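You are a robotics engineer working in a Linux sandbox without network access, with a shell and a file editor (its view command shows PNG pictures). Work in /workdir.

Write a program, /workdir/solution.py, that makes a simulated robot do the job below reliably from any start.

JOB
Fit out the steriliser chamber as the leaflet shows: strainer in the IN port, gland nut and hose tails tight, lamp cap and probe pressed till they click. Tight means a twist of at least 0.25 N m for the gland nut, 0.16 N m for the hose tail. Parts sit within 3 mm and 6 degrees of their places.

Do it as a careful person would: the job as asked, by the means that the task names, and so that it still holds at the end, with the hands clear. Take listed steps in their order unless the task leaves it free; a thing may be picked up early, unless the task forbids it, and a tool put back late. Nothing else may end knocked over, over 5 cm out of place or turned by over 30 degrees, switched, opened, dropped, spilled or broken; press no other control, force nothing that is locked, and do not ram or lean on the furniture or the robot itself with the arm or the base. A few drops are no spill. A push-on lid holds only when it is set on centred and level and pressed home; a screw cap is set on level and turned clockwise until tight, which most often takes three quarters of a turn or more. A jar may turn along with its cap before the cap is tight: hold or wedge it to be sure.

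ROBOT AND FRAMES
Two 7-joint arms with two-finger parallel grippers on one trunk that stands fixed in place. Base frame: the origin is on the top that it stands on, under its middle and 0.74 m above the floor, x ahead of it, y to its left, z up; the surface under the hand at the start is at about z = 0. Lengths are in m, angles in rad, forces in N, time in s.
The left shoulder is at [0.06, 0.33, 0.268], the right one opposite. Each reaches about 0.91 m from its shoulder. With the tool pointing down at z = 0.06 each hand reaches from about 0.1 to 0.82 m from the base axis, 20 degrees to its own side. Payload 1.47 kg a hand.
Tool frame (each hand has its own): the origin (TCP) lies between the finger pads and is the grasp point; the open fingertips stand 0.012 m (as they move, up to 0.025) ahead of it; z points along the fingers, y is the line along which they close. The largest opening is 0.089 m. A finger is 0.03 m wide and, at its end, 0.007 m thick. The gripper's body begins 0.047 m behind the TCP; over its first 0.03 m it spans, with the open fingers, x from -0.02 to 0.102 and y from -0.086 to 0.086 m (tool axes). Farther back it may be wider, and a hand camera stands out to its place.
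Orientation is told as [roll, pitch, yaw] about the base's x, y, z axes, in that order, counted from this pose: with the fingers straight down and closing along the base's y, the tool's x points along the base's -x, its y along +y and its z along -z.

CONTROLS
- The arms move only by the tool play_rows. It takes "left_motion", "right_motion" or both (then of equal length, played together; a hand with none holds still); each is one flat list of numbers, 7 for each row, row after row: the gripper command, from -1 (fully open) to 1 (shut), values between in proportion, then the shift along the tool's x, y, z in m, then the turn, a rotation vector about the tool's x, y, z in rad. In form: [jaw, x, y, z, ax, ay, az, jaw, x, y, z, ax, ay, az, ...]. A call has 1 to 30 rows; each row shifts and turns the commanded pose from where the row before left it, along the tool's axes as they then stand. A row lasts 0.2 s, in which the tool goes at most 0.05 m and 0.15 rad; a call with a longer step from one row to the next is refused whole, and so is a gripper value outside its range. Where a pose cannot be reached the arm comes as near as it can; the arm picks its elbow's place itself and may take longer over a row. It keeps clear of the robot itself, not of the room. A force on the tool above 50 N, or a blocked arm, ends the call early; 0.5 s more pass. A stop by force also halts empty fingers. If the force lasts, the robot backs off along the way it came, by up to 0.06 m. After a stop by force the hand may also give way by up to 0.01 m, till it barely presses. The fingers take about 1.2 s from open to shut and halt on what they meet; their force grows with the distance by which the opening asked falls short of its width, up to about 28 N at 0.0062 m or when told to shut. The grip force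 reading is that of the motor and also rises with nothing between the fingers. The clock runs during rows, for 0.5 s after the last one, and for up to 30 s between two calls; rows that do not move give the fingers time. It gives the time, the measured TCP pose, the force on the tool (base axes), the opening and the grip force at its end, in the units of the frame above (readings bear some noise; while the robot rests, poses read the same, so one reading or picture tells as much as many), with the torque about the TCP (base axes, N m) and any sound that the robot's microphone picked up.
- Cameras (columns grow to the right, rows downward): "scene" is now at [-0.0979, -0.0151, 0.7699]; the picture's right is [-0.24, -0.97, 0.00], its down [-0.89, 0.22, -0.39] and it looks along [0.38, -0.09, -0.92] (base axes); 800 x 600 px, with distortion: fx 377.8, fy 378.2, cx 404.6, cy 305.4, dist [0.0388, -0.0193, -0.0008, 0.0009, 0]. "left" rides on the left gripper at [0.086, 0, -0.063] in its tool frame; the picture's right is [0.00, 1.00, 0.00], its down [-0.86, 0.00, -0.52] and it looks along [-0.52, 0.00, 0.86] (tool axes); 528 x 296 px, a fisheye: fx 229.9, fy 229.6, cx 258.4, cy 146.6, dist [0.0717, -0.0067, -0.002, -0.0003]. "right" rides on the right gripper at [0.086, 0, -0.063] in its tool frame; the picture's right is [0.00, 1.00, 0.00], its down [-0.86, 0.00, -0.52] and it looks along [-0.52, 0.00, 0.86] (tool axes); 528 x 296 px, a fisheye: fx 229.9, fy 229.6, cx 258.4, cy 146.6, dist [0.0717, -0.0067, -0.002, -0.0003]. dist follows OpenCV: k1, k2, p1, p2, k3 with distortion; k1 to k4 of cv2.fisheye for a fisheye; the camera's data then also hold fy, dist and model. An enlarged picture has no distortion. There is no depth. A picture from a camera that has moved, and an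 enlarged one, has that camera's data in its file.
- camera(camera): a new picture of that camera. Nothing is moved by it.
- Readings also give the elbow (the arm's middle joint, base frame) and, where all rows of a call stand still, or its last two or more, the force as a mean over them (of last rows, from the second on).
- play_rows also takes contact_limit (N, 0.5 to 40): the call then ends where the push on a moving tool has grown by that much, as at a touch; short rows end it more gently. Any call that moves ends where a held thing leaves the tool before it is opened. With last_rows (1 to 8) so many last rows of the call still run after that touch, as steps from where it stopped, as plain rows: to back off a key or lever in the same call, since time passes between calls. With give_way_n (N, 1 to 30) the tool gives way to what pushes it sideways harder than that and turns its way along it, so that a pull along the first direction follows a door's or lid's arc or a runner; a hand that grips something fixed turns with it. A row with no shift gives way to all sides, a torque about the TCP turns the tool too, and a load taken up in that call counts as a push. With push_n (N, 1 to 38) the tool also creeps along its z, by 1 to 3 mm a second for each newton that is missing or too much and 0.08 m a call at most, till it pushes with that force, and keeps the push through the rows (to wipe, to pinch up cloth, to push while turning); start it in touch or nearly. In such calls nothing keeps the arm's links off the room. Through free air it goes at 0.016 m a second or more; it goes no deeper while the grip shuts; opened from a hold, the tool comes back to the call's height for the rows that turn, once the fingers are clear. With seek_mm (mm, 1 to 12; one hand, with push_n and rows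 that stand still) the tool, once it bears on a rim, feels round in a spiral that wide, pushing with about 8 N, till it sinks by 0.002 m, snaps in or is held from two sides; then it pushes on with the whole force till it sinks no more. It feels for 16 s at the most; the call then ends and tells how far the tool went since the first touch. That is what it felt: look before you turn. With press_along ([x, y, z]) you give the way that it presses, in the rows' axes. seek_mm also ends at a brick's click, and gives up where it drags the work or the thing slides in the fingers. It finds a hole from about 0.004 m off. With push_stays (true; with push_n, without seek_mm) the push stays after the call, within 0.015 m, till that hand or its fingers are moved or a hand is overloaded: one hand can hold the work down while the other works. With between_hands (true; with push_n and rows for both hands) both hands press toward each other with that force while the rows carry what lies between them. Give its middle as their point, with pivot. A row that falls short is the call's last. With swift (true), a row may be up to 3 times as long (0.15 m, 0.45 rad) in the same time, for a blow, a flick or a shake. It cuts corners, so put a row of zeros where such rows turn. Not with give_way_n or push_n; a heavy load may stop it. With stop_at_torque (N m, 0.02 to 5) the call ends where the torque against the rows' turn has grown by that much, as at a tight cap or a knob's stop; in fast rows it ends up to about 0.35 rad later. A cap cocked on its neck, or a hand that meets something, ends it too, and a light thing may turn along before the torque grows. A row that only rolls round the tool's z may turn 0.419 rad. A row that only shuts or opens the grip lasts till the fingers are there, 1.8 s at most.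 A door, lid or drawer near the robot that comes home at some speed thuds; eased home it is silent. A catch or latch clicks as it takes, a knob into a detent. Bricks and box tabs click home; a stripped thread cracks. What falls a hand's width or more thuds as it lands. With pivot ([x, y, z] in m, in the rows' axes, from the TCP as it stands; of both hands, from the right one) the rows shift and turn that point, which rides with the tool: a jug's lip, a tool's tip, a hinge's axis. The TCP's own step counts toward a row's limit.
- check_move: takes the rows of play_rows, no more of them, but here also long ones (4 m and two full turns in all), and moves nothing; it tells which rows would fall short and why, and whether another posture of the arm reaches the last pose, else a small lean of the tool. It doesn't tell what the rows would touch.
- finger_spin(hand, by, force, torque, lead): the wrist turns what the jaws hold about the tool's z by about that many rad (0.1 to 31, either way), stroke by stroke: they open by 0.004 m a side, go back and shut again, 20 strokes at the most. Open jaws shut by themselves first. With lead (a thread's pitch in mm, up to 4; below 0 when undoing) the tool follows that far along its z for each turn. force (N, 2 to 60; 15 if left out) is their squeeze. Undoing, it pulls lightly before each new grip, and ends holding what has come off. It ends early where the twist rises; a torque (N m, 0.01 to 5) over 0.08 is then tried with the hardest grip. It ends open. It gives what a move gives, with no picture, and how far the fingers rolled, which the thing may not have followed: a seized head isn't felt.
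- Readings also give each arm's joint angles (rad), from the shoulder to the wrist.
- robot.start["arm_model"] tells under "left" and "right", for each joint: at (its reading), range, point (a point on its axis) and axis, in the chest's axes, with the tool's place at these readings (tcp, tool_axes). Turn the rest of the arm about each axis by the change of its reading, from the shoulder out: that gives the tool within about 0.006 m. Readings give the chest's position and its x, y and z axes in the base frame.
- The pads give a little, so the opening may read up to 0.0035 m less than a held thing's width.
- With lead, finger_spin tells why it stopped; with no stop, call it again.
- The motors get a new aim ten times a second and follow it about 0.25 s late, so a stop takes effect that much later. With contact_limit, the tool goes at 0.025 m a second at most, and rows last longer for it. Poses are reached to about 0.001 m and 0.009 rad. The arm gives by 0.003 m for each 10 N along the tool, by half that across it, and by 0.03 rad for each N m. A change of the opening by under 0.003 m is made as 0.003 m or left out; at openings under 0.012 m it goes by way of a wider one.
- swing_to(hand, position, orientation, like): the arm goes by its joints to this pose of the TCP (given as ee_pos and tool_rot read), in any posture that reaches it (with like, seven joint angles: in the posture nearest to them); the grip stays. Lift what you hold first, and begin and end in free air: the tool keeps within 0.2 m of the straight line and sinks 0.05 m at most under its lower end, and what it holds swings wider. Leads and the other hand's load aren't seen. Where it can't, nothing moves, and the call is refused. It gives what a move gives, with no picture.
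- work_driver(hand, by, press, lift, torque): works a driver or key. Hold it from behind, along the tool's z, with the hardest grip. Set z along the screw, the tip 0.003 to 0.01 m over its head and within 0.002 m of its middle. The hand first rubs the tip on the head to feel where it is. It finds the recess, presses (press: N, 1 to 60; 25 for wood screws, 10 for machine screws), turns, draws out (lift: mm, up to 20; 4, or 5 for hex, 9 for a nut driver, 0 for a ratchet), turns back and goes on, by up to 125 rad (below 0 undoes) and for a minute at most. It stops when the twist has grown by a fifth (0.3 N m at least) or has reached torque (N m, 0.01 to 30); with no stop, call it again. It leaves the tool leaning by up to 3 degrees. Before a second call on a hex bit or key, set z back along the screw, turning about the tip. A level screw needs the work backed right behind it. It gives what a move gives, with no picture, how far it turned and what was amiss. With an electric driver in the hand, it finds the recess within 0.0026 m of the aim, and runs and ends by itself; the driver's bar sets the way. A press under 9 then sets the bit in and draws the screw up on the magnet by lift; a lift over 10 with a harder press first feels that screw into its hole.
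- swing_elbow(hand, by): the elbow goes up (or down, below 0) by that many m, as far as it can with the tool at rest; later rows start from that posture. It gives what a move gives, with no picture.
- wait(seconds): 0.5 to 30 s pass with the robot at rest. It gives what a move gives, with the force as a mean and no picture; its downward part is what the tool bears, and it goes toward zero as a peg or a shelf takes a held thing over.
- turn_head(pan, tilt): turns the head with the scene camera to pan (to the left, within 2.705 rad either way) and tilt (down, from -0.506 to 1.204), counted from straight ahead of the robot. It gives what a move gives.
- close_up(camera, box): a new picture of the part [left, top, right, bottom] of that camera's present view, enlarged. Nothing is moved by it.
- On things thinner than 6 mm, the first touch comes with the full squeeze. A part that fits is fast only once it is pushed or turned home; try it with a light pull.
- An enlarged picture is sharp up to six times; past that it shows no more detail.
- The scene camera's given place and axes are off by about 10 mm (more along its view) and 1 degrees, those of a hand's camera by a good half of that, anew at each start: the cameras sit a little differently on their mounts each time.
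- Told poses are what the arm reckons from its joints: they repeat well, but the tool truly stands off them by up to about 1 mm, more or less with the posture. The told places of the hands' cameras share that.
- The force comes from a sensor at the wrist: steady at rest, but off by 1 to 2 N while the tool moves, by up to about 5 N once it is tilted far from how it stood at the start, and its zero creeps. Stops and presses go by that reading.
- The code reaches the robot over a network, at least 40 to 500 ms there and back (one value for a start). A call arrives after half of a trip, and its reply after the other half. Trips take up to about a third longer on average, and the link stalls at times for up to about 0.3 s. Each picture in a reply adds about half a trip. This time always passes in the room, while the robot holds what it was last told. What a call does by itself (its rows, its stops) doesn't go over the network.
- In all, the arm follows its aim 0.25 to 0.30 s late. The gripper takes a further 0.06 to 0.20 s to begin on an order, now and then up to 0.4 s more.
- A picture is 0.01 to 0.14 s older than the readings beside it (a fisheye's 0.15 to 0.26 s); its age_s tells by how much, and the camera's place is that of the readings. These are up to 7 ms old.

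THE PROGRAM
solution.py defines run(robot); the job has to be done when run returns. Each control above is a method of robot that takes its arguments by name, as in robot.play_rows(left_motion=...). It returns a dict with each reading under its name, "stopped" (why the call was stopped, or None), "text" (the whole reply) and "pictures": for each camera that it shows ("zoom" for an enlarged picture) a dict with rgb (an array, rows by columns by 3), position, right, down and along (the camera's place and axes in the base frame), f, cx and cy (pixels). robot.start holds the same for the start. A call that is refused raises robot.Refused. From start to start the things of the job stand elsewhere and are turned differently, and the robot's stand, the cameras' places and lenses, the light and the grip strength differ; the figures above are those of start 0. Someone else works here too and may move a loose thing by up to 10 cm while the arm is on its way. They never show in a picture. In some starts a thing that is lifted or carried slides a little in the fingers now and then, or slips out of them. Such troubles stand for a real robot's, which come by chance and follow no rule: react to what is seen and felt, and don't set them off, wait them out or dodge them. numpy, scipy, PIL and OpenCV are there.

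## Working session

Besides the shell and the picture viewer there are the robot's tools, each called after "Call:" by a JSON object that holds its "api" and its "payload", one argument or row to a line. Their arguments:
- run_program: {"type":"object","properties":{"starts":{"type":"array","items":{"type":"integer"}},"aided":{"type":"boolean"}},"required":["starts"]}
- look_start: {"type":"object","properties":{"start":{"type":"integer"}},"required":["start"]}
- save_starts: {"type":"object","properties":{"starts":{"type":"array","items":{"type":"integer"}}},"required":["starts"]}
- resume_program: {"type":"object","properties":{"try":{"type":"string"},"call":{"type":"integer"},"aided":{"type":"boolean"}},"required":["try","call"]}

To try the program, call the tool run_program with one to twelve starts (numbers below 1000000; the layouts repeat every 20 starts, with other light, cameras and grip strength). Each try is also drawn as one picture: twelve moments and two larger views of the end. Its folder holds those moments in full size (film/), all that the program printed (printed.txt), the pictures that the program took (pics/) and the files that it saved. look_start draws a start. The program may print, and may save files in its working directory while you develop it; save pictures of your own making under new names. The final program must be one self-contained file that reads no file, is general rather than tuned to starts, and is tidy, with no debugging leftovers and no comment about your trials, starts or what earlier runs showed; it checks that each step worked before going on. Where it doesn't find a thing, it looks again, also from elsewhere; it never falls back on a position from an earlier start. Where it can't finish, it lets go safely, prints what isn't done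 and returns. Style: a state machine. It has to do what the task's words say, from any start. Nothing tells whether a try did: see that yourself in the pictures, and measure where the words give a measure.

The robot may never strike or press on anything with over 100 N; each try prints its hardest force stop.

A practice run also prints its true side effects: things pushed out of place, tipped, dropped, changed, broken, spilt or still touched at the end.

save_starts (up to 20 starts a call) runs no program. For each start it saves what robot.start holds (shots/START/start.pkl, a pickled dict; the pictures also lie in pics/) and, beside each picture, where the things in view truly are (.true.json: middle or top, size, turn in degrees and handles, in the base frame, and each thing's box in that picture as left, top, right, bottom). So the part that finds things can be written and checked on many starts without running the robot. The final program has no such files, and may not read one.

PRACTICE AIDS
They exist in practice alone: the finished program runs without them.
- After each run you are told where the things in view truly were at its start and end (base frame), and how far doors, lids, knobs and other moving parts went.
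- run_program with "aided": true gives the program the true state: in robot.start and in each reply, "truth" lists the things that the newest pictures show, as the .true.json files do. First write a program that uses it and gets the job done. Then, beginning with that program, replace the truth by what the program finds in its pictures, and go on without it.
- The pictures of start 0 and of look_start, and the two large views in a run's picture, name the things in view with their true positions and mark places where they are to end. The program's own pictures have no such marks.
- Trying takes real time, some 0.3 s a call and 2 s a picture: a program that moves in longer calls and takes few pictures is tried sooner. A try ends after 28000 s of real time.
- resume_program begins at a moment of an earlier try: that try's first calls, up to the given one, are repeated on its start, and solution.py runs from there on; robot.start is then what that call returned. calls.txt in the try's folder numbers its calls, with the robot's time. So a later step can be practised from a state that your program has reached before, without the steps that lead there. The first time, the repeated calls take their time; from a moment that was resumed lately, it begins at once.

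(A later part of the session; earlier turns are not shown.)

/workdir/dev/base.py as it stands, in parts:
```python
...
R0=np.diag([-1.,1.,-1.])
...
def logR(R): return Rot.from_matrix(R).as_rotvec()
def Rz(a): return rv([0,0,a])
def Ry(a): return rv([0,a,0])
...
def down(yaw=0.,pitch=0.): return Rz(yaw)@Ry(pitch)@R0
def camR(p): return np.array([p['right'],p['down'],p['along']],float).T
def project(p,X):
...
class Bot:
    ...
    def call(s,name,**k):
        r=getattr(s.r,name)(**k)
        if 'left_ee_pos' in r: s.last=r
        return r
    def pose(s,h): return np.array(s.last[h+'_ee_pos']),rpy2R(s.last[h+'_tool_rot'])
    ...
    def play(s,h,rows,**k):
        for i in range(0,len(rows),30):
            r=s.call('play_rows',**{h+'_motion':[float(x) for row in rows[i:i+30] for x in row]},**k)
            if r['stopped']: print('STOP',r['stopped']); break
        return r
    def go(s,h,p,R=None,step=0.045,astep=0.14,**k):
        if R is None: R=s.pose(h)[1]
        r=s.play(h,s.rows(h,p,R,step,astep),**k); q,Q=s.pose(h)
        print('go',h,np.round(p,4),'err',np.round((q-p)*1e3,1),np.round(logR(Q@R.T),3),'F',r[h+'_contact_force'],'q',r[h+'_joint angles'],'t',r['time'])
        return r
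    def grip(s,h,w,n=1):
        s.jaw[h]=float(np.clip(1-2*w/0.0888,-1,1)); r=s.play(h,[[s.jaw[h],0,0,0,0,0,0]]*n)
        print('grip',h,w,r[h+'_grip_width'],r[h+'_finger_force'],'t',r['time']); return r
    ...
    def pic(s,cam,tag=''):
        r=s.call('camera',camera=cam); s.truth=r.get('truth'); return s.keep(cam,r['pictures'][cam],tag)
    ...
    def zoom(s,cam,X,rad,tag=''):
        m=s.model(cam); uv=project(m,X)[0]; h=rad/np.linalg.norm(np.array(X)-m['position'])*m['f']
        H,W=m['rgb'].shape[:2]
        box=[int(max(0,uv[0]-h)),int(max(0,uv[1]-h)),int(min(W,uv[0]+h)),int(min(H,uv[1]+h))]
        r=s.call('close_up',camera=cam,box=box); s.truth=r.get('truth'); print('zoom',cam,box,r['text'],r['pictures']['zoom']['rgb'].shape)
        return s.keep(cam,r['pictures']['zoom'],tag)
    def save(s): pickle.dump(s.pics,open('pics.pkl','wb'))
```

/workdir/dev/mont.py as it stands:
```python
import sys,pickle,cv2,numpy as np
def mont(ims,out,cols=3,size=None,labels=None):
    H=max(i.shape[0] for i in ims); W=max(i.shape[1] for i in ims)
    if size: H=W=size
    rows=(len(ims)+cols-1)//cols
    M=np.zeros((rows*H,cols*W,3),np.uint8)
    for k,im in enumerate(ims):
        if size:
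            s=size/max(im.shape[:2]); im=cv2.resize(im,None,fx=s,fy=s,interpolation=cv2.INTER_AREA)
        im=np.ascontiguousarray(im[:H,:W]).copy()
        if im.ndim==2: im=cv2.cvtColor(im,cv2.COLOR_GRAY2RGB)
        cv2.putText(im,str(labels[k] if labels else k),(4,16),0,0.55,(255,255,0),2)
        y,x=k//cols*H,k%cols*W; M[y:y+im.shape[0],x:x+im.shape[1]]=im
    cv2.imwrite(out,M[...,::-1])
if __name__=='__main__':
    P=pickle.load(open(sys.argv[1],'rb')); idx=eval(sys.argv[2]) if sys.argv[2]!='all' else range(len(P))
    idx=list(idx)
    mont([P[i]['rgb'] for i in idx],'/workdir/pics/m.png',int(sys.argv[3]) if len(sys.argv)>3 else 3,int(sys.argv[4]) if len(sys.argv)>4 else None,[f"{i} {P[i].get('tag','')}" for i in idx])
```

```bash
cd /workdir/dev && cat > e2.py <<'EOF'
def run(robot):
    b=Bot(robot)
    b.go('left',[0.25,0.5,0.36])
    r=b.call('turn_head',pan=-0.35,tilt=0.9); print(r['text'],r['pictures'].keys())
    b.scene=b.pic('scene','s')
    h='right'
    cam=np.array(b.scene['position'])
    P=np.array([0.42,-0.15,0.33])
    v=P+[0,0,0.05]-cam; v/=np.linalg.norm(v)
    az=math.atan2(v[1],v[0]); el=math.asin(-v[2])
    # tool z perpendicular to the view
    Rb=Rz(az)@Ry(el)@R0
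    print('el',el)
    P=np.array([0.33,-0.12,0.3])
    for roll,ws in [(0,[0.0888,0.03]),(math.pi/2,[0.03])]:
        R=Rb@Rz(roll)
        b.go(h,P,R)
        for w in ws:
            b.grip(h,w,2)
            b.zoom('scene',P-R[:,2]*0.1,0.17,'g')
            b.zoom('scene',P-R[:,2]*0.03,0.08,'g')
            b.pic(h,'own')
    b.go(h,[0.3,-0.3,0.3],down(0)); b.grip(h,0.0888)
    T={}
    for t in robot.start['truth']: T.setdefault(t['name'],[]).append(np.array(t['centre']))
    for name,k,yaw in [('lamp cap',0,0),('hose tail',0,0),('gland nut',0,-1.6),('sleeve seal',0,-1.6)]:
        X=T[name][k]; R=down(yaw)
        b.go(h,[X[0],X[1],0.25],R); b.go(h,X*[1,1,0]+R[:,0]*0.0+[0,0,0.11],R)
        b.zoom(h,X,0.035,name); b.go(h,[X[0],X[1],0.25],R)
    b.go(h,[0.3,-0.3,0.3],down(0))
    h='left'
    for name,k,yaw,z in [('temperature probe',0,0.6,0.1),('quartz sleeve',0,0,0.17),('purple lamp',0,0,0.18),('inlet strainer',0,2.6,0.1)]:
        X=T[name][k]; R=down(yaw)
        if name=='inlet strainer': X0=X+[0.1,0.03,0]
        else: X0=X
        b.go(h,[X0[0],X0[1],0.25],R); b.go(h,X0*[1,1,0]+[0,0,z],R)
        b.pic(h,name)
        b.zoom(h,X,0.035 if X[2]<0.03 else 0.06,name); b.go(h,[X0[0],X0[1],0.25],R)
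    b.save()
EOF
cat base.py e2.py > ../solution.py
```

```text
(no output)
```

Call:
{"api": "run_program", "payload": {
  "starts": [0],
  "aided": true
}}

```text
start 0: the program crashed; ended at 45 s after 34 calls; force stops 0; side effects: none; picture: runs/004_start0/film.png
truly, at the start (base frame, m): quartz sleeve middle [0.315, 0.234, 0.056], turned -81.0 degrees; sleeve seal middle [0.164, 0.012, 0.004], turned -90.0 degrees; purple lamp middle [0.324, 0.18, 0.065], turned -81.0 degrees; inlet strainer middle [0.093, 0.019, 0.016], turned 146.0 degrees; gland nut middle [0.183, -0.458, 0.011], turned 147.0 degrees; lamp cap middle [0.29, -0.334, 0.016], turned 112.0 degrees; hose tail middle [0.334, -0.213, 0.016], turned -102.0 degrees; hose tail middle [0.192, -0.082, 0.016], turned -137.0 degrees; temperature probe middle [0.417, 0.341, 0.01], turned 9.0 degrees; leaflet middle [0.536, -0.012, 0.133], turned -90.0 degrees; lamp block middle [0.327, 0.16, 0.014], turned -81.0 degrees
truly, at the end (base frame, m): quartz sleeve middle [0.315, 0.234, 0.056], turned -81.0 degrees; sleeve seal middle [0.164, 0.012, 0.004], turned -90.0 degrees; purple lamp middle [0.324, 0.18, 0.065], turned -81.0 degrees; inlet strainer middle [0.093, 0.019, 0.016], turned 146.0 degrees; gland nut middle [0.183, -0.458, 0.011], turned 147.0 degrees; lamp cap middle [0.29, -0.334, 0.016], turned 112.0 degrees; hose tail middle [0.334, -0.213, 0.016], turned -102.0 degrees; hose tail middle [0.192, -0.082, 0.016], turned -137.0 degrees; temperature probe middle [0.417, 0.341, 0.01], turned 9.0 degrees
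imes; it has an f, cx and cy of its own (528, 528, 3)
go right [ 0.29  -0.334  0.25 ] err [-0.1  0.6  0.4] [0. 0. 0.] F [0.1, 0.1, 0.0] q [0.997, -1.216, -0.639, 2.625, -0.595, 1.641, -2.445] t 28.0
go right [ 0.334 -0.213  0.25 ] err [-0.5 -1.4  0. ] [ 0.001  0.002 -0.   ] F [-0.1, 0.1, 0.0] q [1.274, -0.833, -0.674, 2.499, -0.487, 1.377, -2.258] t 30.2
go right [ 0.334 -0.213  0.11 ] err [ 1.2  0.2 -0.3] [ 0.002 -0.005  0.   ] F [0.2, 0.1, -0.3] q [1.299, -0.63, -0.949, 2.766, -0.665, 0.89, -2.234] t 32.5
zoom right [212, 90, 303, 180] 5.65 times; it has an f, cx and cy of its own (528, 528, 3)
go right [ 0.334 -0.213  0.25 ] err [0.  0.7 1. ] [0.002 0.    0.   ] F [-0.2, 0.1, -0.1] q [1.279, -0.829, -0.672, 2.496, -0.485, 1.375, -2.253] t 34.5
go right [ 0.183 -0.458  0.25 ] err [-0.4  0.1  0.2] [-0.003  0.    -0.006] F [-0.1, 0.2, 0.1] q [0.271, -1.461, -0.543, 2.707, -0.564, 1.833, -1.494] t 37.7
go right [ 0.183 -0.458  0.11 ] err [0.1 0.  0.1] [-0.002  0.     0.008] F [0.1, 0.1, 0.2] q [0.056, -1.597, -0.976, 3.063, -0.979, 1.641, -1.559] t 39.5
zoom right [214, 89, 302, 177] 5.84 times; it has an f, cx and cy of its own (528, 528, 3)
go right [ 0.183 -0.458  0.25 ] err [ 0.8 -1.3  0.3] [-0.002  0.     0.   ] F [-0.2, 0.3, 0.0] q [0.279, -1.461, -0.55, 2.704, -0.571, 1.834, -1.494] t 42.3
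go right [0.164 0.012 0.25 ] err [ 1.650e+01 -4.045e+02  2.000e-01] [-0.007  0.     0.001] F [-0.1, 0.3, 0.0] q [0.302, -1.48, -0.351, 2.784, -0.368, 1.817, -1.367] t 43.5
go right [0.164 0.012 0.11 ] err [  16.6 -405.   140.3] [-0.004 -0.002  0.001] F [-0.1, 0.2, 0.2] q [0.3, -1.48, -0.356, 2.782, -0.368, 1.817, -1.368] t 44.5
Traceback (most recent call last):
  File "solution.py", line 106, in run
    b.zoom(h,X,0.035,name); b.go(h,[X[0],X[1],0.25],R)
    ~~~~~~^^^^^^^^^^^^^^^^
  File "solution.py", line 75, in zoom
    r=s.call('close_up',camera=cam,box=box); s.truth=r.get('truth'); print('zoom',cam,box,r['text'],r['pictures']['zoom']['rgb'].shape)
  File "solution.py", line 38, in call
    r=getattr(s.r,name)(**k)
Refused: -172 is not a number from 0 to 296
```

```bash
cd /workdir; d=$(ls -d runs/*|tail -1); head -50 $d/printed.txt; cd dev; python3 mont.py ../$d/pics.pkl "[1,2,4,5,7,8]" 3 600
```

```text
go left [0.25 0.5  0.36] err [-1.   0.5  0.1] [-0.002 -0.002  0.   ] F [0.2, 0.0, 0.2] q [0.883, -1.323, -0.604, 2.19, -0.691, 2.103, -2.824] t 2.7
time: 4.1
left_ee_pos: [0.2491, 0.5, 0.3604]
left_tool_rot: [0.0, 0.002, 0.0]
left_contact_force: [0.2, -0.3, -0.1]
left_wrist_torque: [0.06, 0.01, 0.01]
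left_grip_width: 0.0888
left_finger_force: 0.0
left_joint angles: [0.885, -1.319, -0.604, 2.19, -0.689, 2.103, -2.822]
left_elbow: [-0.09, 0.5601, 0.383]
right_ee_pos: [0.3654, -0.141, 0.3272]
right_tool_rot: [0.0, 0.0, -0.002]
right_contact_force: [-0.2, -0.1, 0.0]
right_wrist_torque: [0.03, -0.02, 0.0]
right_grip_width: 0.0888
right_finger_force: 0.1
right_joint angles: [1.07, -0.45, -0.408, 2.15, -0.176, 1.412, -2.414]
right_elbow: [0.038, -0.4139, 0.5531]
chest position: [0.0, 0.0001, 0.268]
chest axes: [[1.0, 0.0, 0.0], [0.0, 1.0, 0.0], [0.0, 0.0, 1.0]]
head pan, tilt: [-0.351, 0.901] dict_keys([])
el 0.6727705278890572
go right [ 0.33 -0.12  0.3 ] err [0.7 0.3 1. ] [-0.001 -0.003 -0.002] F [0.7, -0.2, -0.7] q [1.045, -0.058, -0.648, 1.927, 0.358, 1.806, -2.51] t 6.5
grip right 0.0888 0.0888 0.1 t 7.7
zoom scene [265, 131, 467, 333] 3.00 times; it has an f, cx and cy of its own (602, 800, 3)
zoom scene [323, 227, 417, 321] 6.41 times; it has an f, cx and cy of its own (602, 800, 3)
grip right 0.03 0.0304 0.0 t 11.0
zoom scene [265, 131, 467, 333] 3.00 times; it has an f, cx and cy of its own (602, 800, 3)
zoom scene [323, 227, 417, 321] 6.41 times; it has an f, cx and cy of its own (602, 800, 3)
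go right [ 0.33 -0.12  0.3 ] err [-1.   0.5 -1.2] [0.001 0.001 0.005] F [0.3, -0.1, -0.8] q [0.962, -0.054, -0.565, 1.932, 0.363, 1.806, -0.951] t 15.4
grip right 0.03 0.0304 0.1 t 16.6
zoom scene [265, 131, 467, 333] 3.00 times; it has an f, cx and cy of its own (602, 800, 3)
zoom scene [323, 227, 417, 321] 6.41 times; it has an f, cx and cy of its own (602, 800, 3)
go right [ 0.3 -0.3  0.3] err [-1.  -0.2 -0.5] [ 0.     0.002 -0.004] F [-0.1, -0.3, 0.1] q [1.094, -1.084, -0.562, 2.47, -0.49, 1.67, -2.384] t 21.5
grip right 0.0888 0.0888 0.1 t 23.3
go right [ 0.29  -0.334  0.25 ] err [0.9 0.4 0. ] [ 0.005 -0.004  0.   ] F [-0.1, 0.4, -0.1] q [0.997, -1.218, -0.644, 2.627, -0.599, 1.635, -2.447] t 24.4
go right [ 0.29  -0.334  0.11 ] err [-0.8 -0.8  0. ] [-0.004  0.004  0.002] F [-0.3, 0.2, 0.2] q [0.906, -1.18, -1.007, 2.929, -0.946, 1.304, -2.424] t 26.0
zoom right [215, 93, 304, 183] 5.73 times; it has an f, cx and cy of its own (528, 528, 3)
go right [ 0.29  -0.334  0.25 ] err [-0.1  0.6  0.4] [0. 0. 0.] F [0.1, 0.1, 0.0] q [0.997, -1.216, -0.639, 2.625, -0.595, 1.641, -2.445] t 28.0
go right [ 0.334 -0.213  0.25 ] err [-0.5 -1.4  0. ] [ 0.001  0.002 -0.   ] F [-0.1, 0.1, 0.0] q [1.274, -0.833, -0.674, 2.499, -0.487, 1.377, -2.258] t 30.2
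go right [ 0.334 -0.213  0.11 ] err [ 1.2  0.2 -0.3] [ 0.002 -0.005  0.   ] F [0.2, 0.1, -0.3] q [1.299, -0.63, -0.949, 2.766, -0.665, 0.89, -2.234] t 32.5
zoom right [212, 90, 303, 180] 5.65 times; it has an f, cx and cy of its own (528, 528, 3)
go right [ 0.334 -0.213  0.25 ] err [0.  0.7 1. ] [0.002 0.    0.   ] F [-0.2, 0.1, -0.1] q [1.279, -0.829, -0.672, 2.496, -0.485, 1.375, -2.253] t 34.5
go right [ 0.183 -0.458  0.25 ] err [-0.4  0.1  0.2] [-0.003  0.    -0.006] F [-0.1, 0.2, 0.1] q [0.271, -1.461, -0.543, 2.707, -0.564, 1.833, -1.494] t 37.7
go right [ 0.183 -0.458  0.11 ] err [0.1 0.  0.1] [-0.002  0.     0.008] F [0.1, 0.1, 0.2] q [0.056, -1.597, -0.976, 3.063, -0.979, 1.641, -1.559] t 39.5
zoom right [214, 89, 302, 177] 5.84 times; it has an f, cx and cy of its own (528, 528, 3)
go right [ 0.183 -0.458  0.25 ] err [ 0.8 -1.3  0.3] [-0.002  0.     0.   ] F [-0.2, 0.3, 0.0] q [0.279, -1.461, -0.55, 2.704, -0.571, 1.834, -1.494] t 42.3
go right [0.164 0.012 0.25 ] err [ 1.650e+01 -4.045e+02  2.000e-01] [-0.007  0.     0.001] F [-0.1, 0.3, 0.0] q [0.302, -1.48, -0.351, 2.784, -0.368, 1.817, -1.367] t 43.5
go right [0.164 0.012 0.11 ] err [  16.6 -405.   140.3] [-0.004 -0.002  0.001] F [-0.1, 0.2, 0.2] q [0.3, -1.48, -0.356, 2.782, -0.368, 1.817, -1.368] t 44.5
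Traceback (most recent call last):Traceback (most recent call last):
  File "/workdir/dev/mont.py", line 16, in <module>
    P=pickle.load(open(sys.argv[1],'rb')); idx=eval(sys.argv[2]) if sys.argv[2]!='all' else range(len(P))
                  ~~~~^^^^^^^^^^^^^^^^^^
FileNotFoundError: [Errno 2] No such file or directory: '../runs/004_start0/pics.pkl'
```

View /workdir/pics/m.png

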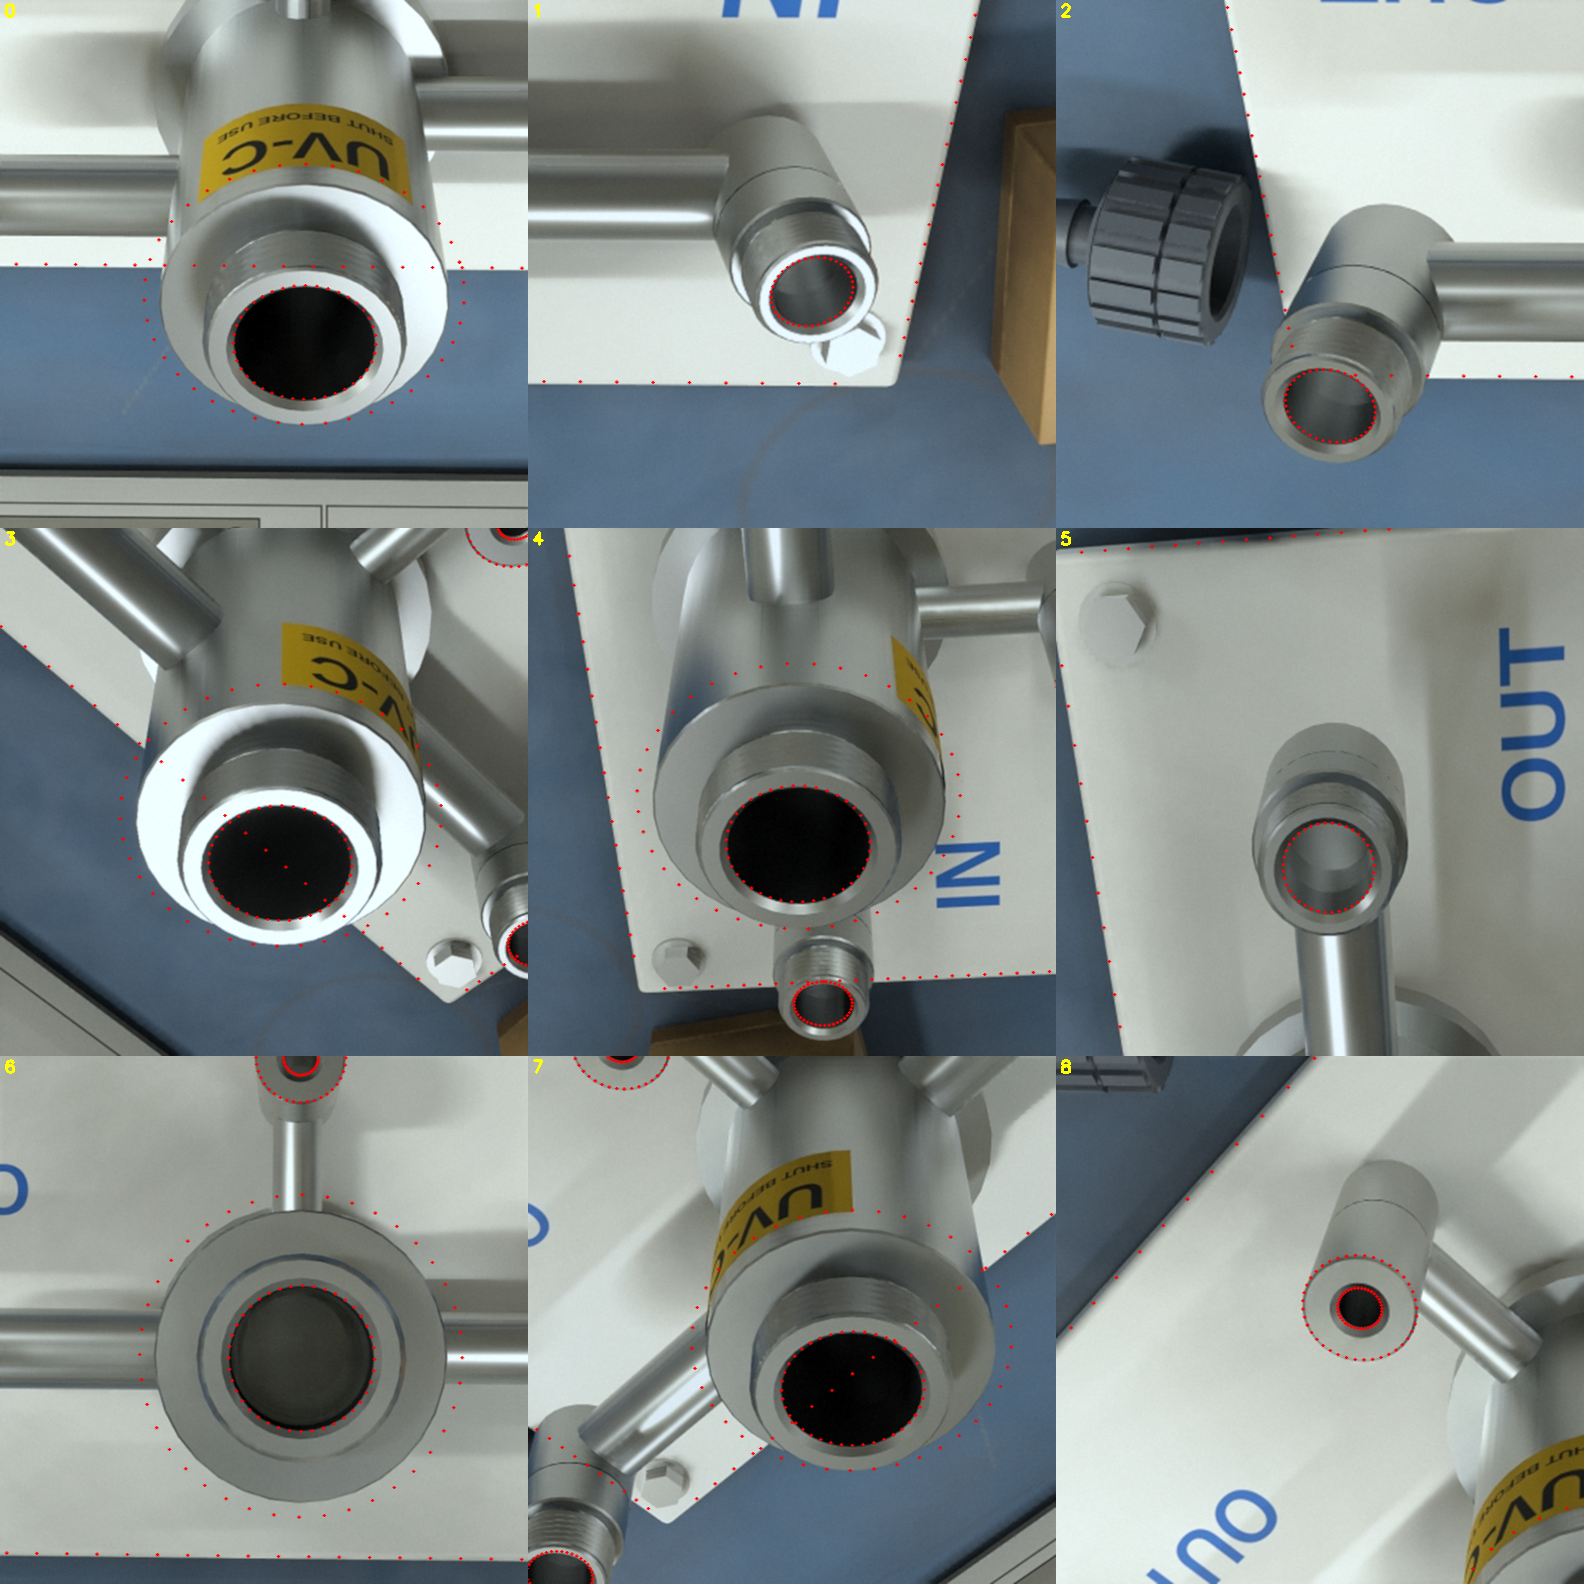

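```bash
cd /workdir/dev; ls ../runs/004_start0/pics/*.png | xargs -n1 basename | tr '\n' ' '; cat > g1.py <<'EOF'
from base import *
from mont import mont
import json,glob
def load(f):
    p=json.load(open(f[:-4]+'.json')); p['rgb']=cv2.imread(f)[...,::-1].copy(); return p
d='../runs/004_start0/pics/'
Z=sorted(glob.glob(d+'*zoom.png')); O=sorted(glob.glob(d+'*right.png'))[1:]
a=math.radians(31.1); C=np.array([[0,1,0],[-math.cos(a),0,-math.sin(a)],[-math.sin(a),0,math.cos(a)]]).T
ims=[]
for k in range(3):
    o=load(O[k]); R=camR(o)@C.T; t=np.array(o['position'])-R@[0.086,0,-0.063]
    p=load(Z[2*k]); ax=1 if k<2 else 0
    # resample into the tool's plane, 2 px per mm
    u,v=np.meshgrid(np.arange(-120,120,.5),np.arange(-230,40,.5)); X=np.zeros(u.shape+(3,)); X[...,ax]=u/1e3; X[...,2]=v/1e3
    uv=project(p,X.reshape(-1,3)@R.T+t).reshape(u.shape+(2,)).astype(np.float32)
    im=cv2.remap(p['rgb'],uv[...,0],uv[...,1],cv2.INTER_LINEAR); im=(255*(im/255)**0.6).astype(np.uint8)
    for g in range(-120,120,20): im[::4,(g+120)*2]=(255,0,0) if g else (0,255,0)
    for g in range(-220,40,20): im[(g+230)*2,::4]=(255,0,0) if g else (0,255,0)
    ims.append(im)
mont(ims,'../pics/m.png',3)
EOF
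python3 g1.py
```

```text
000_left.png 000_right.png 000_scene.png 003_scene.png 006_zoom.png 007_zoom.png 008_right.png 011_zoom.png 012_zoom.png 013_right.png 017_zoom.png 018_zoom.png 019_right.png 025_zoom.png 030_zoom.png 035_zoom.png 
```

View /workdir/pics/m.png

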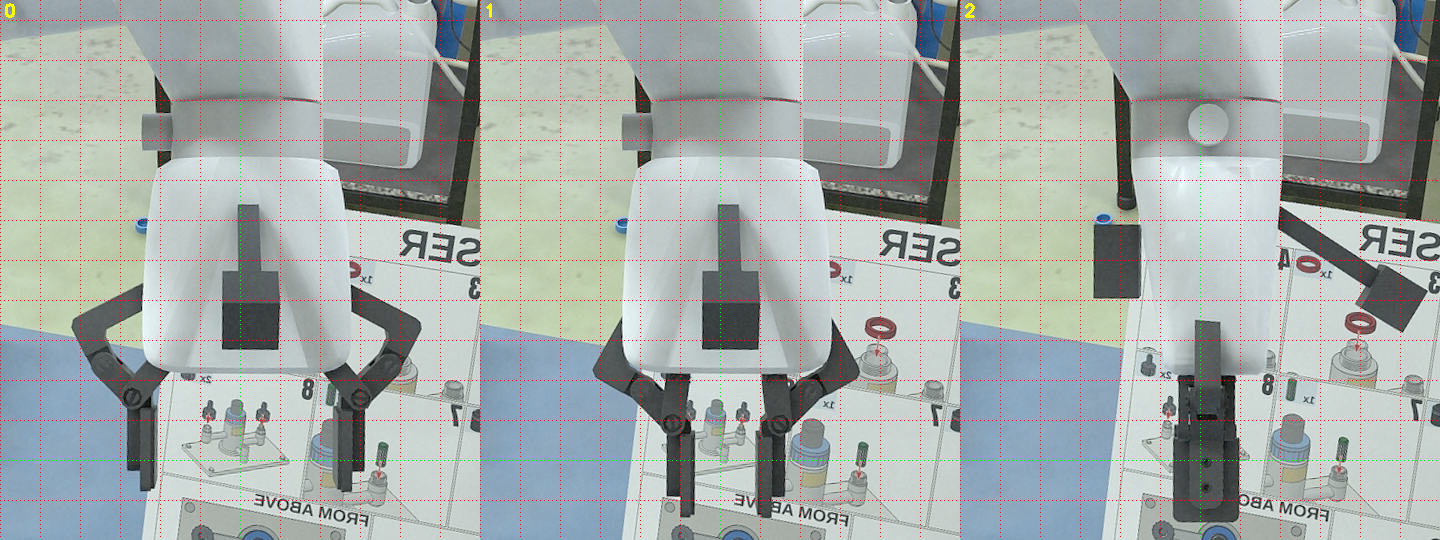

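View /workdir/pics/m.png

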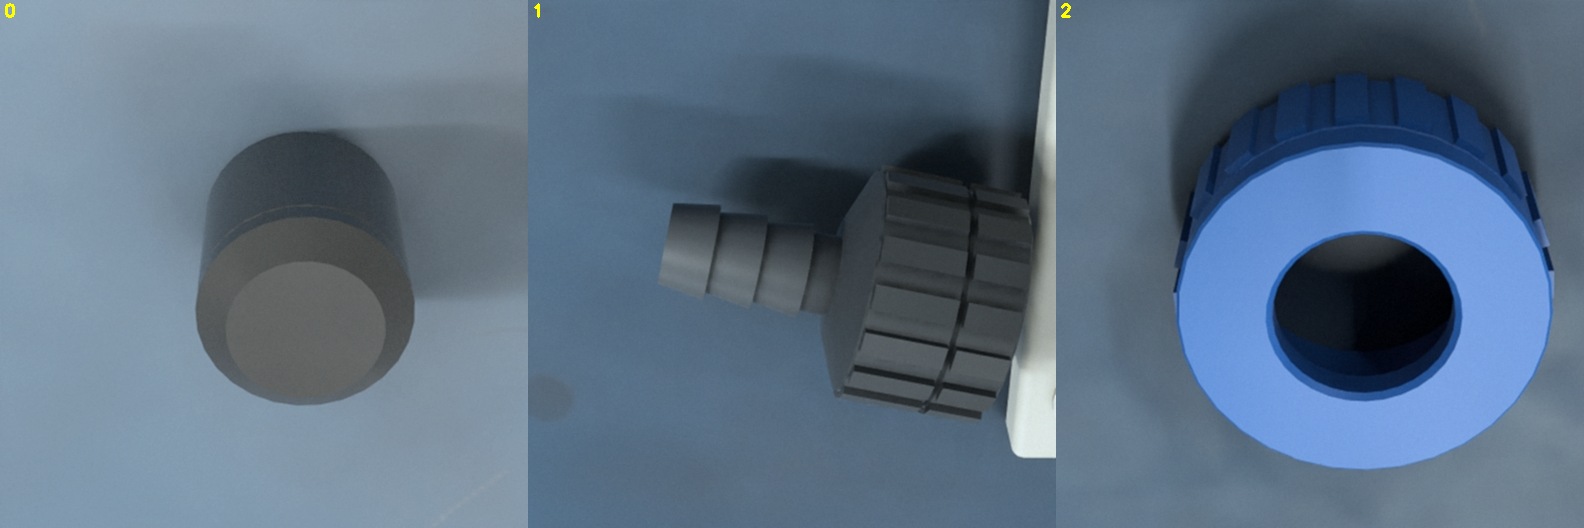

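```bash
cd /workdir/dev && cat >> base.py <<'EOF'
TIP=0.025
def brief(r,h):
    keep=[l for l in r['text'].split('\n') if not l.startswith(('left','right','chest','head','time'))]
    print('   ',r['time'],r['stopped'],'p',r[h+'_ee_pos'],'rot',r[h+'_tool_rot'],'F',r[h+'_contact_force'],'T',r[h+'_wrist_torque'],'w',r[h+'_grip_width'],r[h+'_finger_force'],keep)
def truth(b,*names):
    r=b.call('camera',camera='scene')
    for t in r['truth']:
        if t['name'] in names: print('    TRUE',t['name'],t['centre'],t['yaw'],t['tilt'],t['foot_top_z'])
def press(b,h,d,lim,step=0.004,**k):
    n=int(np.ceil(d/step)); r=b.play(h,[[b.jaw[h],0,0,d/n,0,0,0]]*n,contact_limit=lim,**k); brief(r,h); return r
EOF
cat > e3.py <<'EOF'
def run(robot):
    b=Bot(robot)
    C=np.array([0.3202,-0.0724,0])
    T={}
    for t in robot.start['truth']: T.setdefault(t['name'],[]).append(np.array(t['centre']))
    b.go('right',[0.3,-0.42,0.3])
    h='left'
    r=robot.check_move(left_motion=[0,0,0,0.1,0,0,0, 0,0.3,0.2,0,0,0,0, 0,0,0,0,0,0,1.0]); print(r)
    S=T['quartz sleeve'][0]; R=down(0)
    b.go(h,[S[0],S[1],0.2],R); b.grip(h,0.04)
    R=down(-1.4); b.go(h,[S[0],S[1],0.16],R); b.zoom(h,[S[0],S[1],0.09],0.04,'sleeve')
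    b.go(h,[S[0],S[1],0.106-0.011+TIP],R); b.go(h,[S[0],S[1],0.106-0.011+TIP],R)
    b.grip(h,0.016); b.zoom(h,[S[0],S[1],0.09],0.04,'held')
    b.go(h,[S[0],S[1],0.25],R); b.zoom(h,[S[0],S[1],0.19],0.06,'held')
    b.go(h,C+[0,0,0.23],R);b.go(h,C+[0,0,0.23],R); b.zoom(h,C+[0,0,0.11],0.03,'over')
    r=press(b,h,0.11,4)
    b.zoom(h,C+[0,0,0.11],0.03,'in')
    b.grip(h,0.04); b.go(h,C+[0,0,0.18],R); b.zoom(h,C+[0,0,0.11],0.03,'in')
    truth(b,'quartz sleeve')
    b.go(h,[0.3,0.3,0.25],R)
    h='right'
    S=T['sleeve seal'][0]; R=down(-1.0)
    b.go(h,[0.28,-0.2,0.25],R); b.go(h,[S[0],S[1],0.2],R);  b.grip(h,0.05); b.go(h,[S[0],S[1],0.07],R); b.zoom(h,S,0.03,'seal')
    b.go(h,[S[0],S[1],0.0012+TIP],R,step=0.02); b.grip(h,0.031); b.grip(h,0.028);  b.zoom(h,S,0.03,'held')
    b.go(h,[S[0],S[1],0.17],R); b.go(h,C+[0,0,0.15],R); b.go(h,C+[0,0,0.15],R); b.zoom(h,C+[0,0,0.115],0.03,'over')
    press(b,h,0.03,4,0.002); b.zoom(h,C+[0,0,0.11],0.03,'on')
    truth(b,'quartz sleeve','sleeve seal')
    b.save()
EOF
cat base.py e3.py > ../solution.py
```

```text
(no output)
```

Call:
{"api": "run_program", "payload": {
  "starts": [0],
  "aided": true
}}

```text
start 0: the program ran to its end; ended at 56 s after 38 calls; force stops 0; side effects: uv seal is still touched; picture: runs/005_start0/film.png
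truly, at the start (base frame, m): quartz sleeve middle [0.315, 0.234, 0.056], turned -81.0 degrees; sleeve seal middle [0.164, 0.012, 0.004], turned -90.0 degrees; purple lamp middle [0.324, 0.18, 0.065], turned -81.0 degrees; inlet strainer middle [0.093, 0.019, 0.016], turned 146.0 degrees; gland nut middle [0.183, -0.458, 0.011], turned 147.0 degrees; lamp cap middle [0.29, -0.334, 0.016], turned 112.0 degrees; hose tail middle [0.334, -0.213, 0.016], turned -102.0 degrees; hose tail middle [0.192, -0.082, 0.016], turned -137.0 degrees; temperature probe middle [0.417, 0.341, 0.01], turned 9.0 degrees; leaflet middle [0.536, -0.012, 0.133], turned -90.0 degrees; lamp block middle [0.327, 0.16, 0.014], turned -81.0 degrees
truly, at the end (base frame, m): quartz sleeve middle [0.32, -0.07, 0.068], turned -84.0 degrees; sleeve seal middle [0.319, -0.07, 0.121], turned -81.0 degrees; purple lamp middle [0.324, 0.18, 0.065], turned -81.0 degrees; inlet strainer middle [0.093, 0.019, 0.016], turned 146.0 degrees; gland nut middle [0.183, -0.458, 0.011], turned 147.0 degrees; lamp cap middle [0.29, -0.334, 0.016], turned 112.0 degrees; hose tail middle [0.334, -0.213, 0.016], turned -102.0 degrees; hose tail middle [0.192, -0.082, 0.016], turned -137.0 degrees; temperature probe middle [0.417, 0.341, 0.01], turned 9.0 degrees; leaflet middle [0.536, -0.012, 0.133], turned -90.0 degrees; lamp block middle [0.327, 0.16, 0.014], turned -81.0 degrees; thread tape middle [0.57, 0.38, 0.008], turned -90.0 degrees; pipe tee middle [0.608, 0.474, 0.013], turned -60.0 degrees
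 sleeve [0.321, -0.07, 0.068] -82.0 0 [0.018, 0.118]
go left [0.3  0.3  0.25] err [-0.8  1.  -0.9] [-0.006  0.004  0.007] F [0.2, -0.3, -0.1] q [2.0, -1.868, -0.639, 2.489, -0.915, 2.339, -3.06] t 34.0
go right [ 0.28 -0.2   0.25] err [-1.  -0.2 -0.9] [-0.002  0.001 -0.004] F [-0.1, 0.0, 0.2] q [0.63, -0.794, -0.073, 2.628, -0.056, 1.309, -1.545] t 36.4
go right [0.164 0.012 0.2  ] err [-0.2 -1.8  0.8] [ 0.004 -0.002  0.005] F [0.1, 0.2, 0.0] q [0.843, -0.389, 0.403, 2.477, 0.175, 1.03, -1.018] t 39.2
grip right 0.05 0.0499 0.2 t 41.5
go right [0.164 0.012 0.07 ] err [-0.9  0.1 -0.4] [-0.008  0.003  0.004] F [-0.2, -0.2, -0.1] q [0.801, -0.072, 0.485, 2.635, 0.061, 0.579, -0.913] t 42.9
zoom right [215, 113, 304, 202] 5.78 times; it has an f, cx and cy of its own (528, 528, 3)
go right [0.164  0.012  0.0262] err [0.1 0.9 0.6] [ 0.003 -0.001 -0.005] F [-0.2, 0.3, 0.2] q [0.787, 0.084, 0.473, 2.656, -0.093, 0.41, -0.792] t 44.7
grip right 0.031 0.0312 0.1 t 46.1
grip right 0.028 0.0269 1.7 t 47.3
zoom right [201, 147, 314, 261] 4.24 times; it has an f, cx and cy of its own (528, 528, 3)
go right [0.164 0.012 0.17 ] err [-0.1 -0.1 -0.2] [ 0.004 -0.002  0.002] F [-0.1, 0.4, 0.1] q [0.813, -0.34, 0.449, 2.529, 0.182, 0.927, -1.014] t 49.3
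go right [ 0.3202 -0.0724  0.15  ] err [ 0.4 -1.4 -0.5] [0.002 0.004 0.002] F [-0.2, 0.4, -0.1] q [0.611, -0.243, 0.164, 2.532, 0.056, 0.848, -1.412] t 50.9
go right [ 0.3202 -0.0724  0.15  ] err [0.1 0.6 0.1] [-0.007  0.002 -0.007] F [-0.3, 0.1, 0.5] q [0.609, -0.236, 0.173, 2.524, 0.047, 0.857, -1.389] t 51.9
zoom right [205, 134, 310, 240] 4.71 times; it has an f, cx and cy of its own (528, 528, 3)
STOP stopped in row 8 (right hand): the force on the tool changed by as much as was asked; the commanded pose now lies on the row's line, as far along as the tool got
    54.6 stopped in row 8 (right hand): the force on the tool changed by as much as was asked; the commanded pose now lies on the row's line, as far along as the tool got p [0.3201, -0.0717, 0.1399] rot [-0.007, -0.005, -1.007] F [-0.1, 0.2, 0.2] T [0.0, -0.02, -0.01] w 0.0269 1.3 ["stopped in row 8 (right hand): the force on the tool changed by as much as was asked; the commanded pose now lies on the row's line, as far along as the tool got"]
zoom right [203, 139, 312, 248] 4.52 times; it has an f, cx and cy of its own (528, 528, 3)
    TRUE quartz sleeve [0.321, -0.07, 0.068] -84.0 1 [0.018, 0.118]
    TRUE sleeve seal [0.319, -0.07, 0.121] -81.0 9 [0.114, 0.129]
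```

```bash
cd /workdir; d=$(ls -d runs/*|tail -1); head -24 $d/printed.txt | grep -v zoom | cut -c1-900; tail -1 $d/calls.txt; cd dev; python3 mont.py ../$d/pics.pkl all 5 320
```

```text
go right [ 0.3  -0.42  0.3 ] err [0.4 0.7 0.7] [0. 0. 0.] F [0.0, 0.2, 0.3] q [0.714, -1.082, -0.625, 2.429, -0.546, 1.684, -2.82] t 2.9
{'stopped': None, 'text': "left hand would fall short: row 2, 3 (row 2: the arm would meet the robot's body; short by 0.111 m and 0.0 rad; no clear posture reaches the last pose from here)", 'left hand would fall short': "row 2, 3 (row 2: the arm would meet the robot's body; short by 0.111 m and 0.0 rad; no clear posture reaches the last pose from here)", 'truth': [{'name': 'quartz sleeve', 'centre': [0.315, 0.234, 0.056], 'size': [0.022, 0.022, 0.1], 'yaw': -81.0, 'tilt': 0, 'foot_top_z': [0.006, 0.106]}, {'name': 'sleeve seal', 'centre': [0.164, 0.012, 0.004], 'size': [0.033, 0.033, 0.008], 'yaw': -90.0, 'tilt': 0, 'foot_top_z': [0.0, 0.008]}, {'name': 'purple lamp', 'centre': [0.324, 0.18, 0.065], 'size': [0.015, 0.015, 0.119], 'yaw': -81.0, 'tilt': 0, 'foot_top_z': [0.006, 0.125]}, {'name': 'inlet strainer', 'centre': [0.093, 0.019, 0.016], 'size': [0.012, 0.012, 0.032], 'yaw': 146.0
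go left [0.315 0.234 0.2  ] err [-0.3 -0.2 -0.6] [0.    0.002 0.   ] F [0.0, -0.3, 0.2] q [0.899, -0.771, -0.478, 2.7, -0.353, 1.178, -2.457] t 5.1
grip left 0.04 0.04 0.1 t 6.8
go left [0.315 0.234 0.16 ] err [0.8 0.5 0.7] [-0.002 -0.    -0.005] F [-0.3, -0.2, -0.1] q [1.974, -1.906, -0.983, 2.642, -1.204, 2.138, -3.065] t 10.6
go left [0.315 0.234 0.12 ] err [-0.7 -0.9 10.7] [ 0.005 -0.002  0.005] F [0.1, -0.2, 0.1] q [1.958, -2.016, -1.068, 2.695, -1.319, 2.192, -3.063] t 12.2
go left [0.315 0.234 0.12 ] err [-0.8 -1.7  7.9] [ 0.006 -0.004  0.005] F [0.1, -0.1, -0.1] q [1.953, -2.021, -1.08, 2.7, -1.33, 2.189, -3.063] t 13.9
grip left 0.016 0.0221 20.8 t 15.8
go left [0.315 0.234 0.25 ] err [ 0.1 -0.3  0.2] [-0.     0.002 -0.002] F [0.2, -0.2, -0.5] q [2.122, -1.716, -0.75, 2.438, -0.972, 2.187, -2.99] t 17.8
go left [ 0.3202 -0.0724  0.23  ] err [-0.7 -0.5 -0.6] [ 0.001  0.    -0.002] F [-0.1, -0.2, -0.3] q [2.962, -1.316, -1.194, 1.888, -1.197, 1.834, -2.737] t 20.4
go left [ 0.3202 -0.0724  0.23  ] err [ 0.7  0.8 -0.6] [ 0.001  0.002 -0.002] F [0.1, -0.1, -0.9] q [2.957, -1.318, -1.194, 1.89, -1.199, 1.834, -2.74] t 21.4
STOP stopped in row 25 (left hand): the force on the tool changed by as much as was asked; the commanded pose now lies on the row's line, as far along as the tool got
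    27.7 stopped in row 25 (left hand): the force on the tool changed by as much as was asked; the commanded pose now lies on the row's line, as far along as the tool got p [0.3208, -0.0718, 0.1394] rot [-0.002, 0.001, -1.402] F [0.1, 0.0, 0.7] T [0.04, 0.04, 0.0] w 0.0221 21.3 ["stopped in row 25 (left hand): the force on the tool changed by as much as was asked; the commanded pose now lies on the row's line, as far along as the tool got"]
grip left 0.04 0.04 0.0 t 29.5
go left [ 0.3202 -0.0724  0.18  ] err [-0.6 -0.1  0.2] [-0.001 -0.005 -0.002] F [0.4, -0.1, 0.2] q [2.925, -1.367, -1.278, 1.979, -1.267, 1.752, -2.723] t 30.5
    TRUE quartz sleeve [0.321, -0.07, 0.068] -82.0 0 [0.018, 0.118]
go left [0.3  0.3  0.25] err [-0.8  1.  -0.9] [-0.006  0.004  0.007] F [0.2, -0.3, -0.1] q [2.0, -1.868, -0.639, 2.489, -0.915, 2.339, -3.06] t 34.0
go right [ 0.28 -0.2   0.25] err [-1.  -0.2 -0.9] [-0.002  0.001 -0.004] F [-0.1, 0.0, 0.2] q [0.63, -0.794, -0.073, 2.628, -0.056, 1.309, -1.545] t 36.4
38 55.4 s camera
```

View /workdir/pics/m.png

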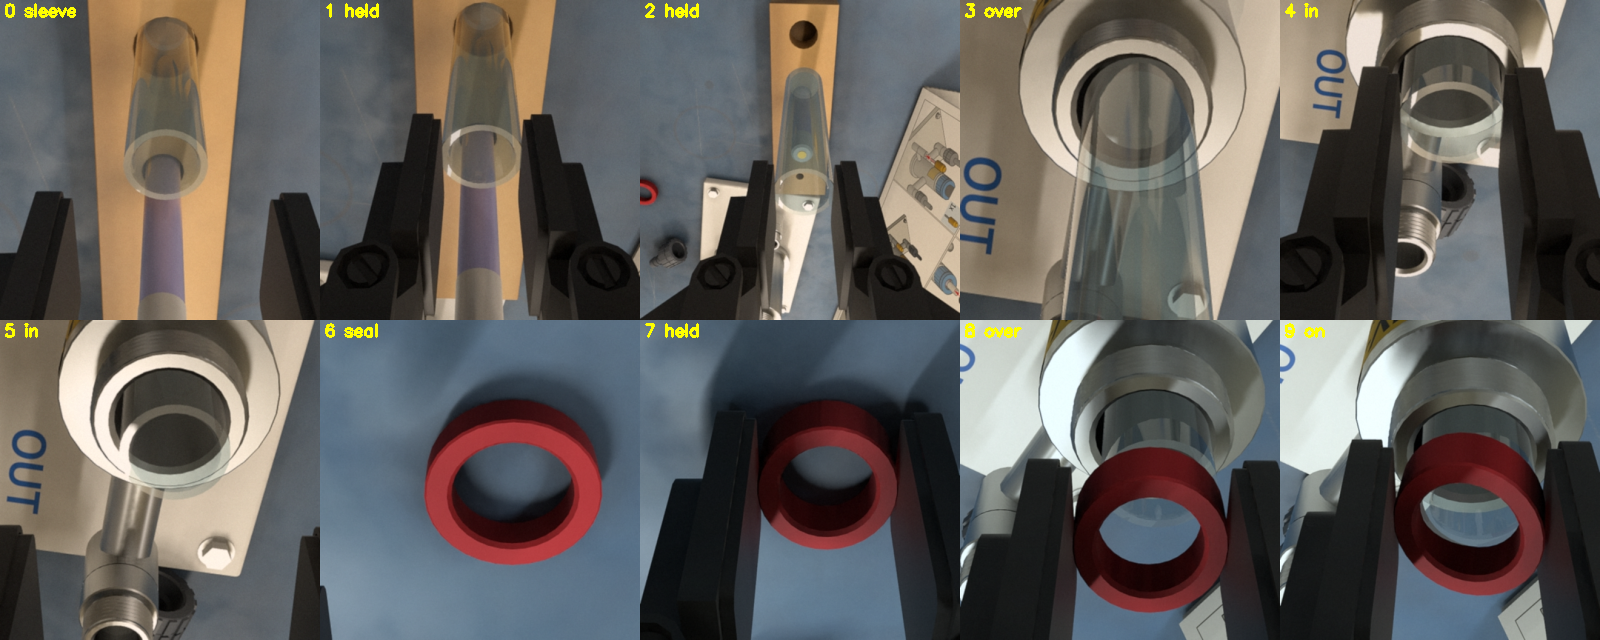

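```bash
cd /workdir/dev && cat > e4.py <<'EOF'
def run(robot):
    b=Bot(robot); h='right'
    p0,R=b.pose(h); cmd=np.zeros(3); out=[]
    def step(d,n=1,still=0):
        nonlocal cmd
        d=np.array(d)*1e-3; cmd=cmd+R@d
        r=b.play(h,[[-1,*(d/n),0,0,0]]*n+[[-1,0,0,0,0,0,0]]*still); p,Q=b.pose(h)
        print(np.round(d*1e3,1),'off',np.round(R.T@(p-p0-cmd)*1e3,1),np.round(logR(R.T@Q)*1e3),r['time'])
    for d in [[0,0,0],[1,0,0],[1,0,0],[.3,0,0],[.3,0,0],[0,0,0],[-1,0,0],[-1,0,0],[-.3,0,0],[0,1,0],[0,1,0],[0,.3,0],[0,-.3,0],[0,-1,0],[0,0,5],[0,0,5],[0,0,1],[0,0,-5],[0,0,-5],[0,0,5],[20,0,0],[-20,0,0],[20,0,0],[-20,0,0]]: step(d)
    print('still')
    for d in [[20,0,0],[-20,0,0],[20,0,0],[-20,0,0]]: step(d,1,3)
EOF
cat base.py e4.py > ../solution.py
```

```text
(no output)
```

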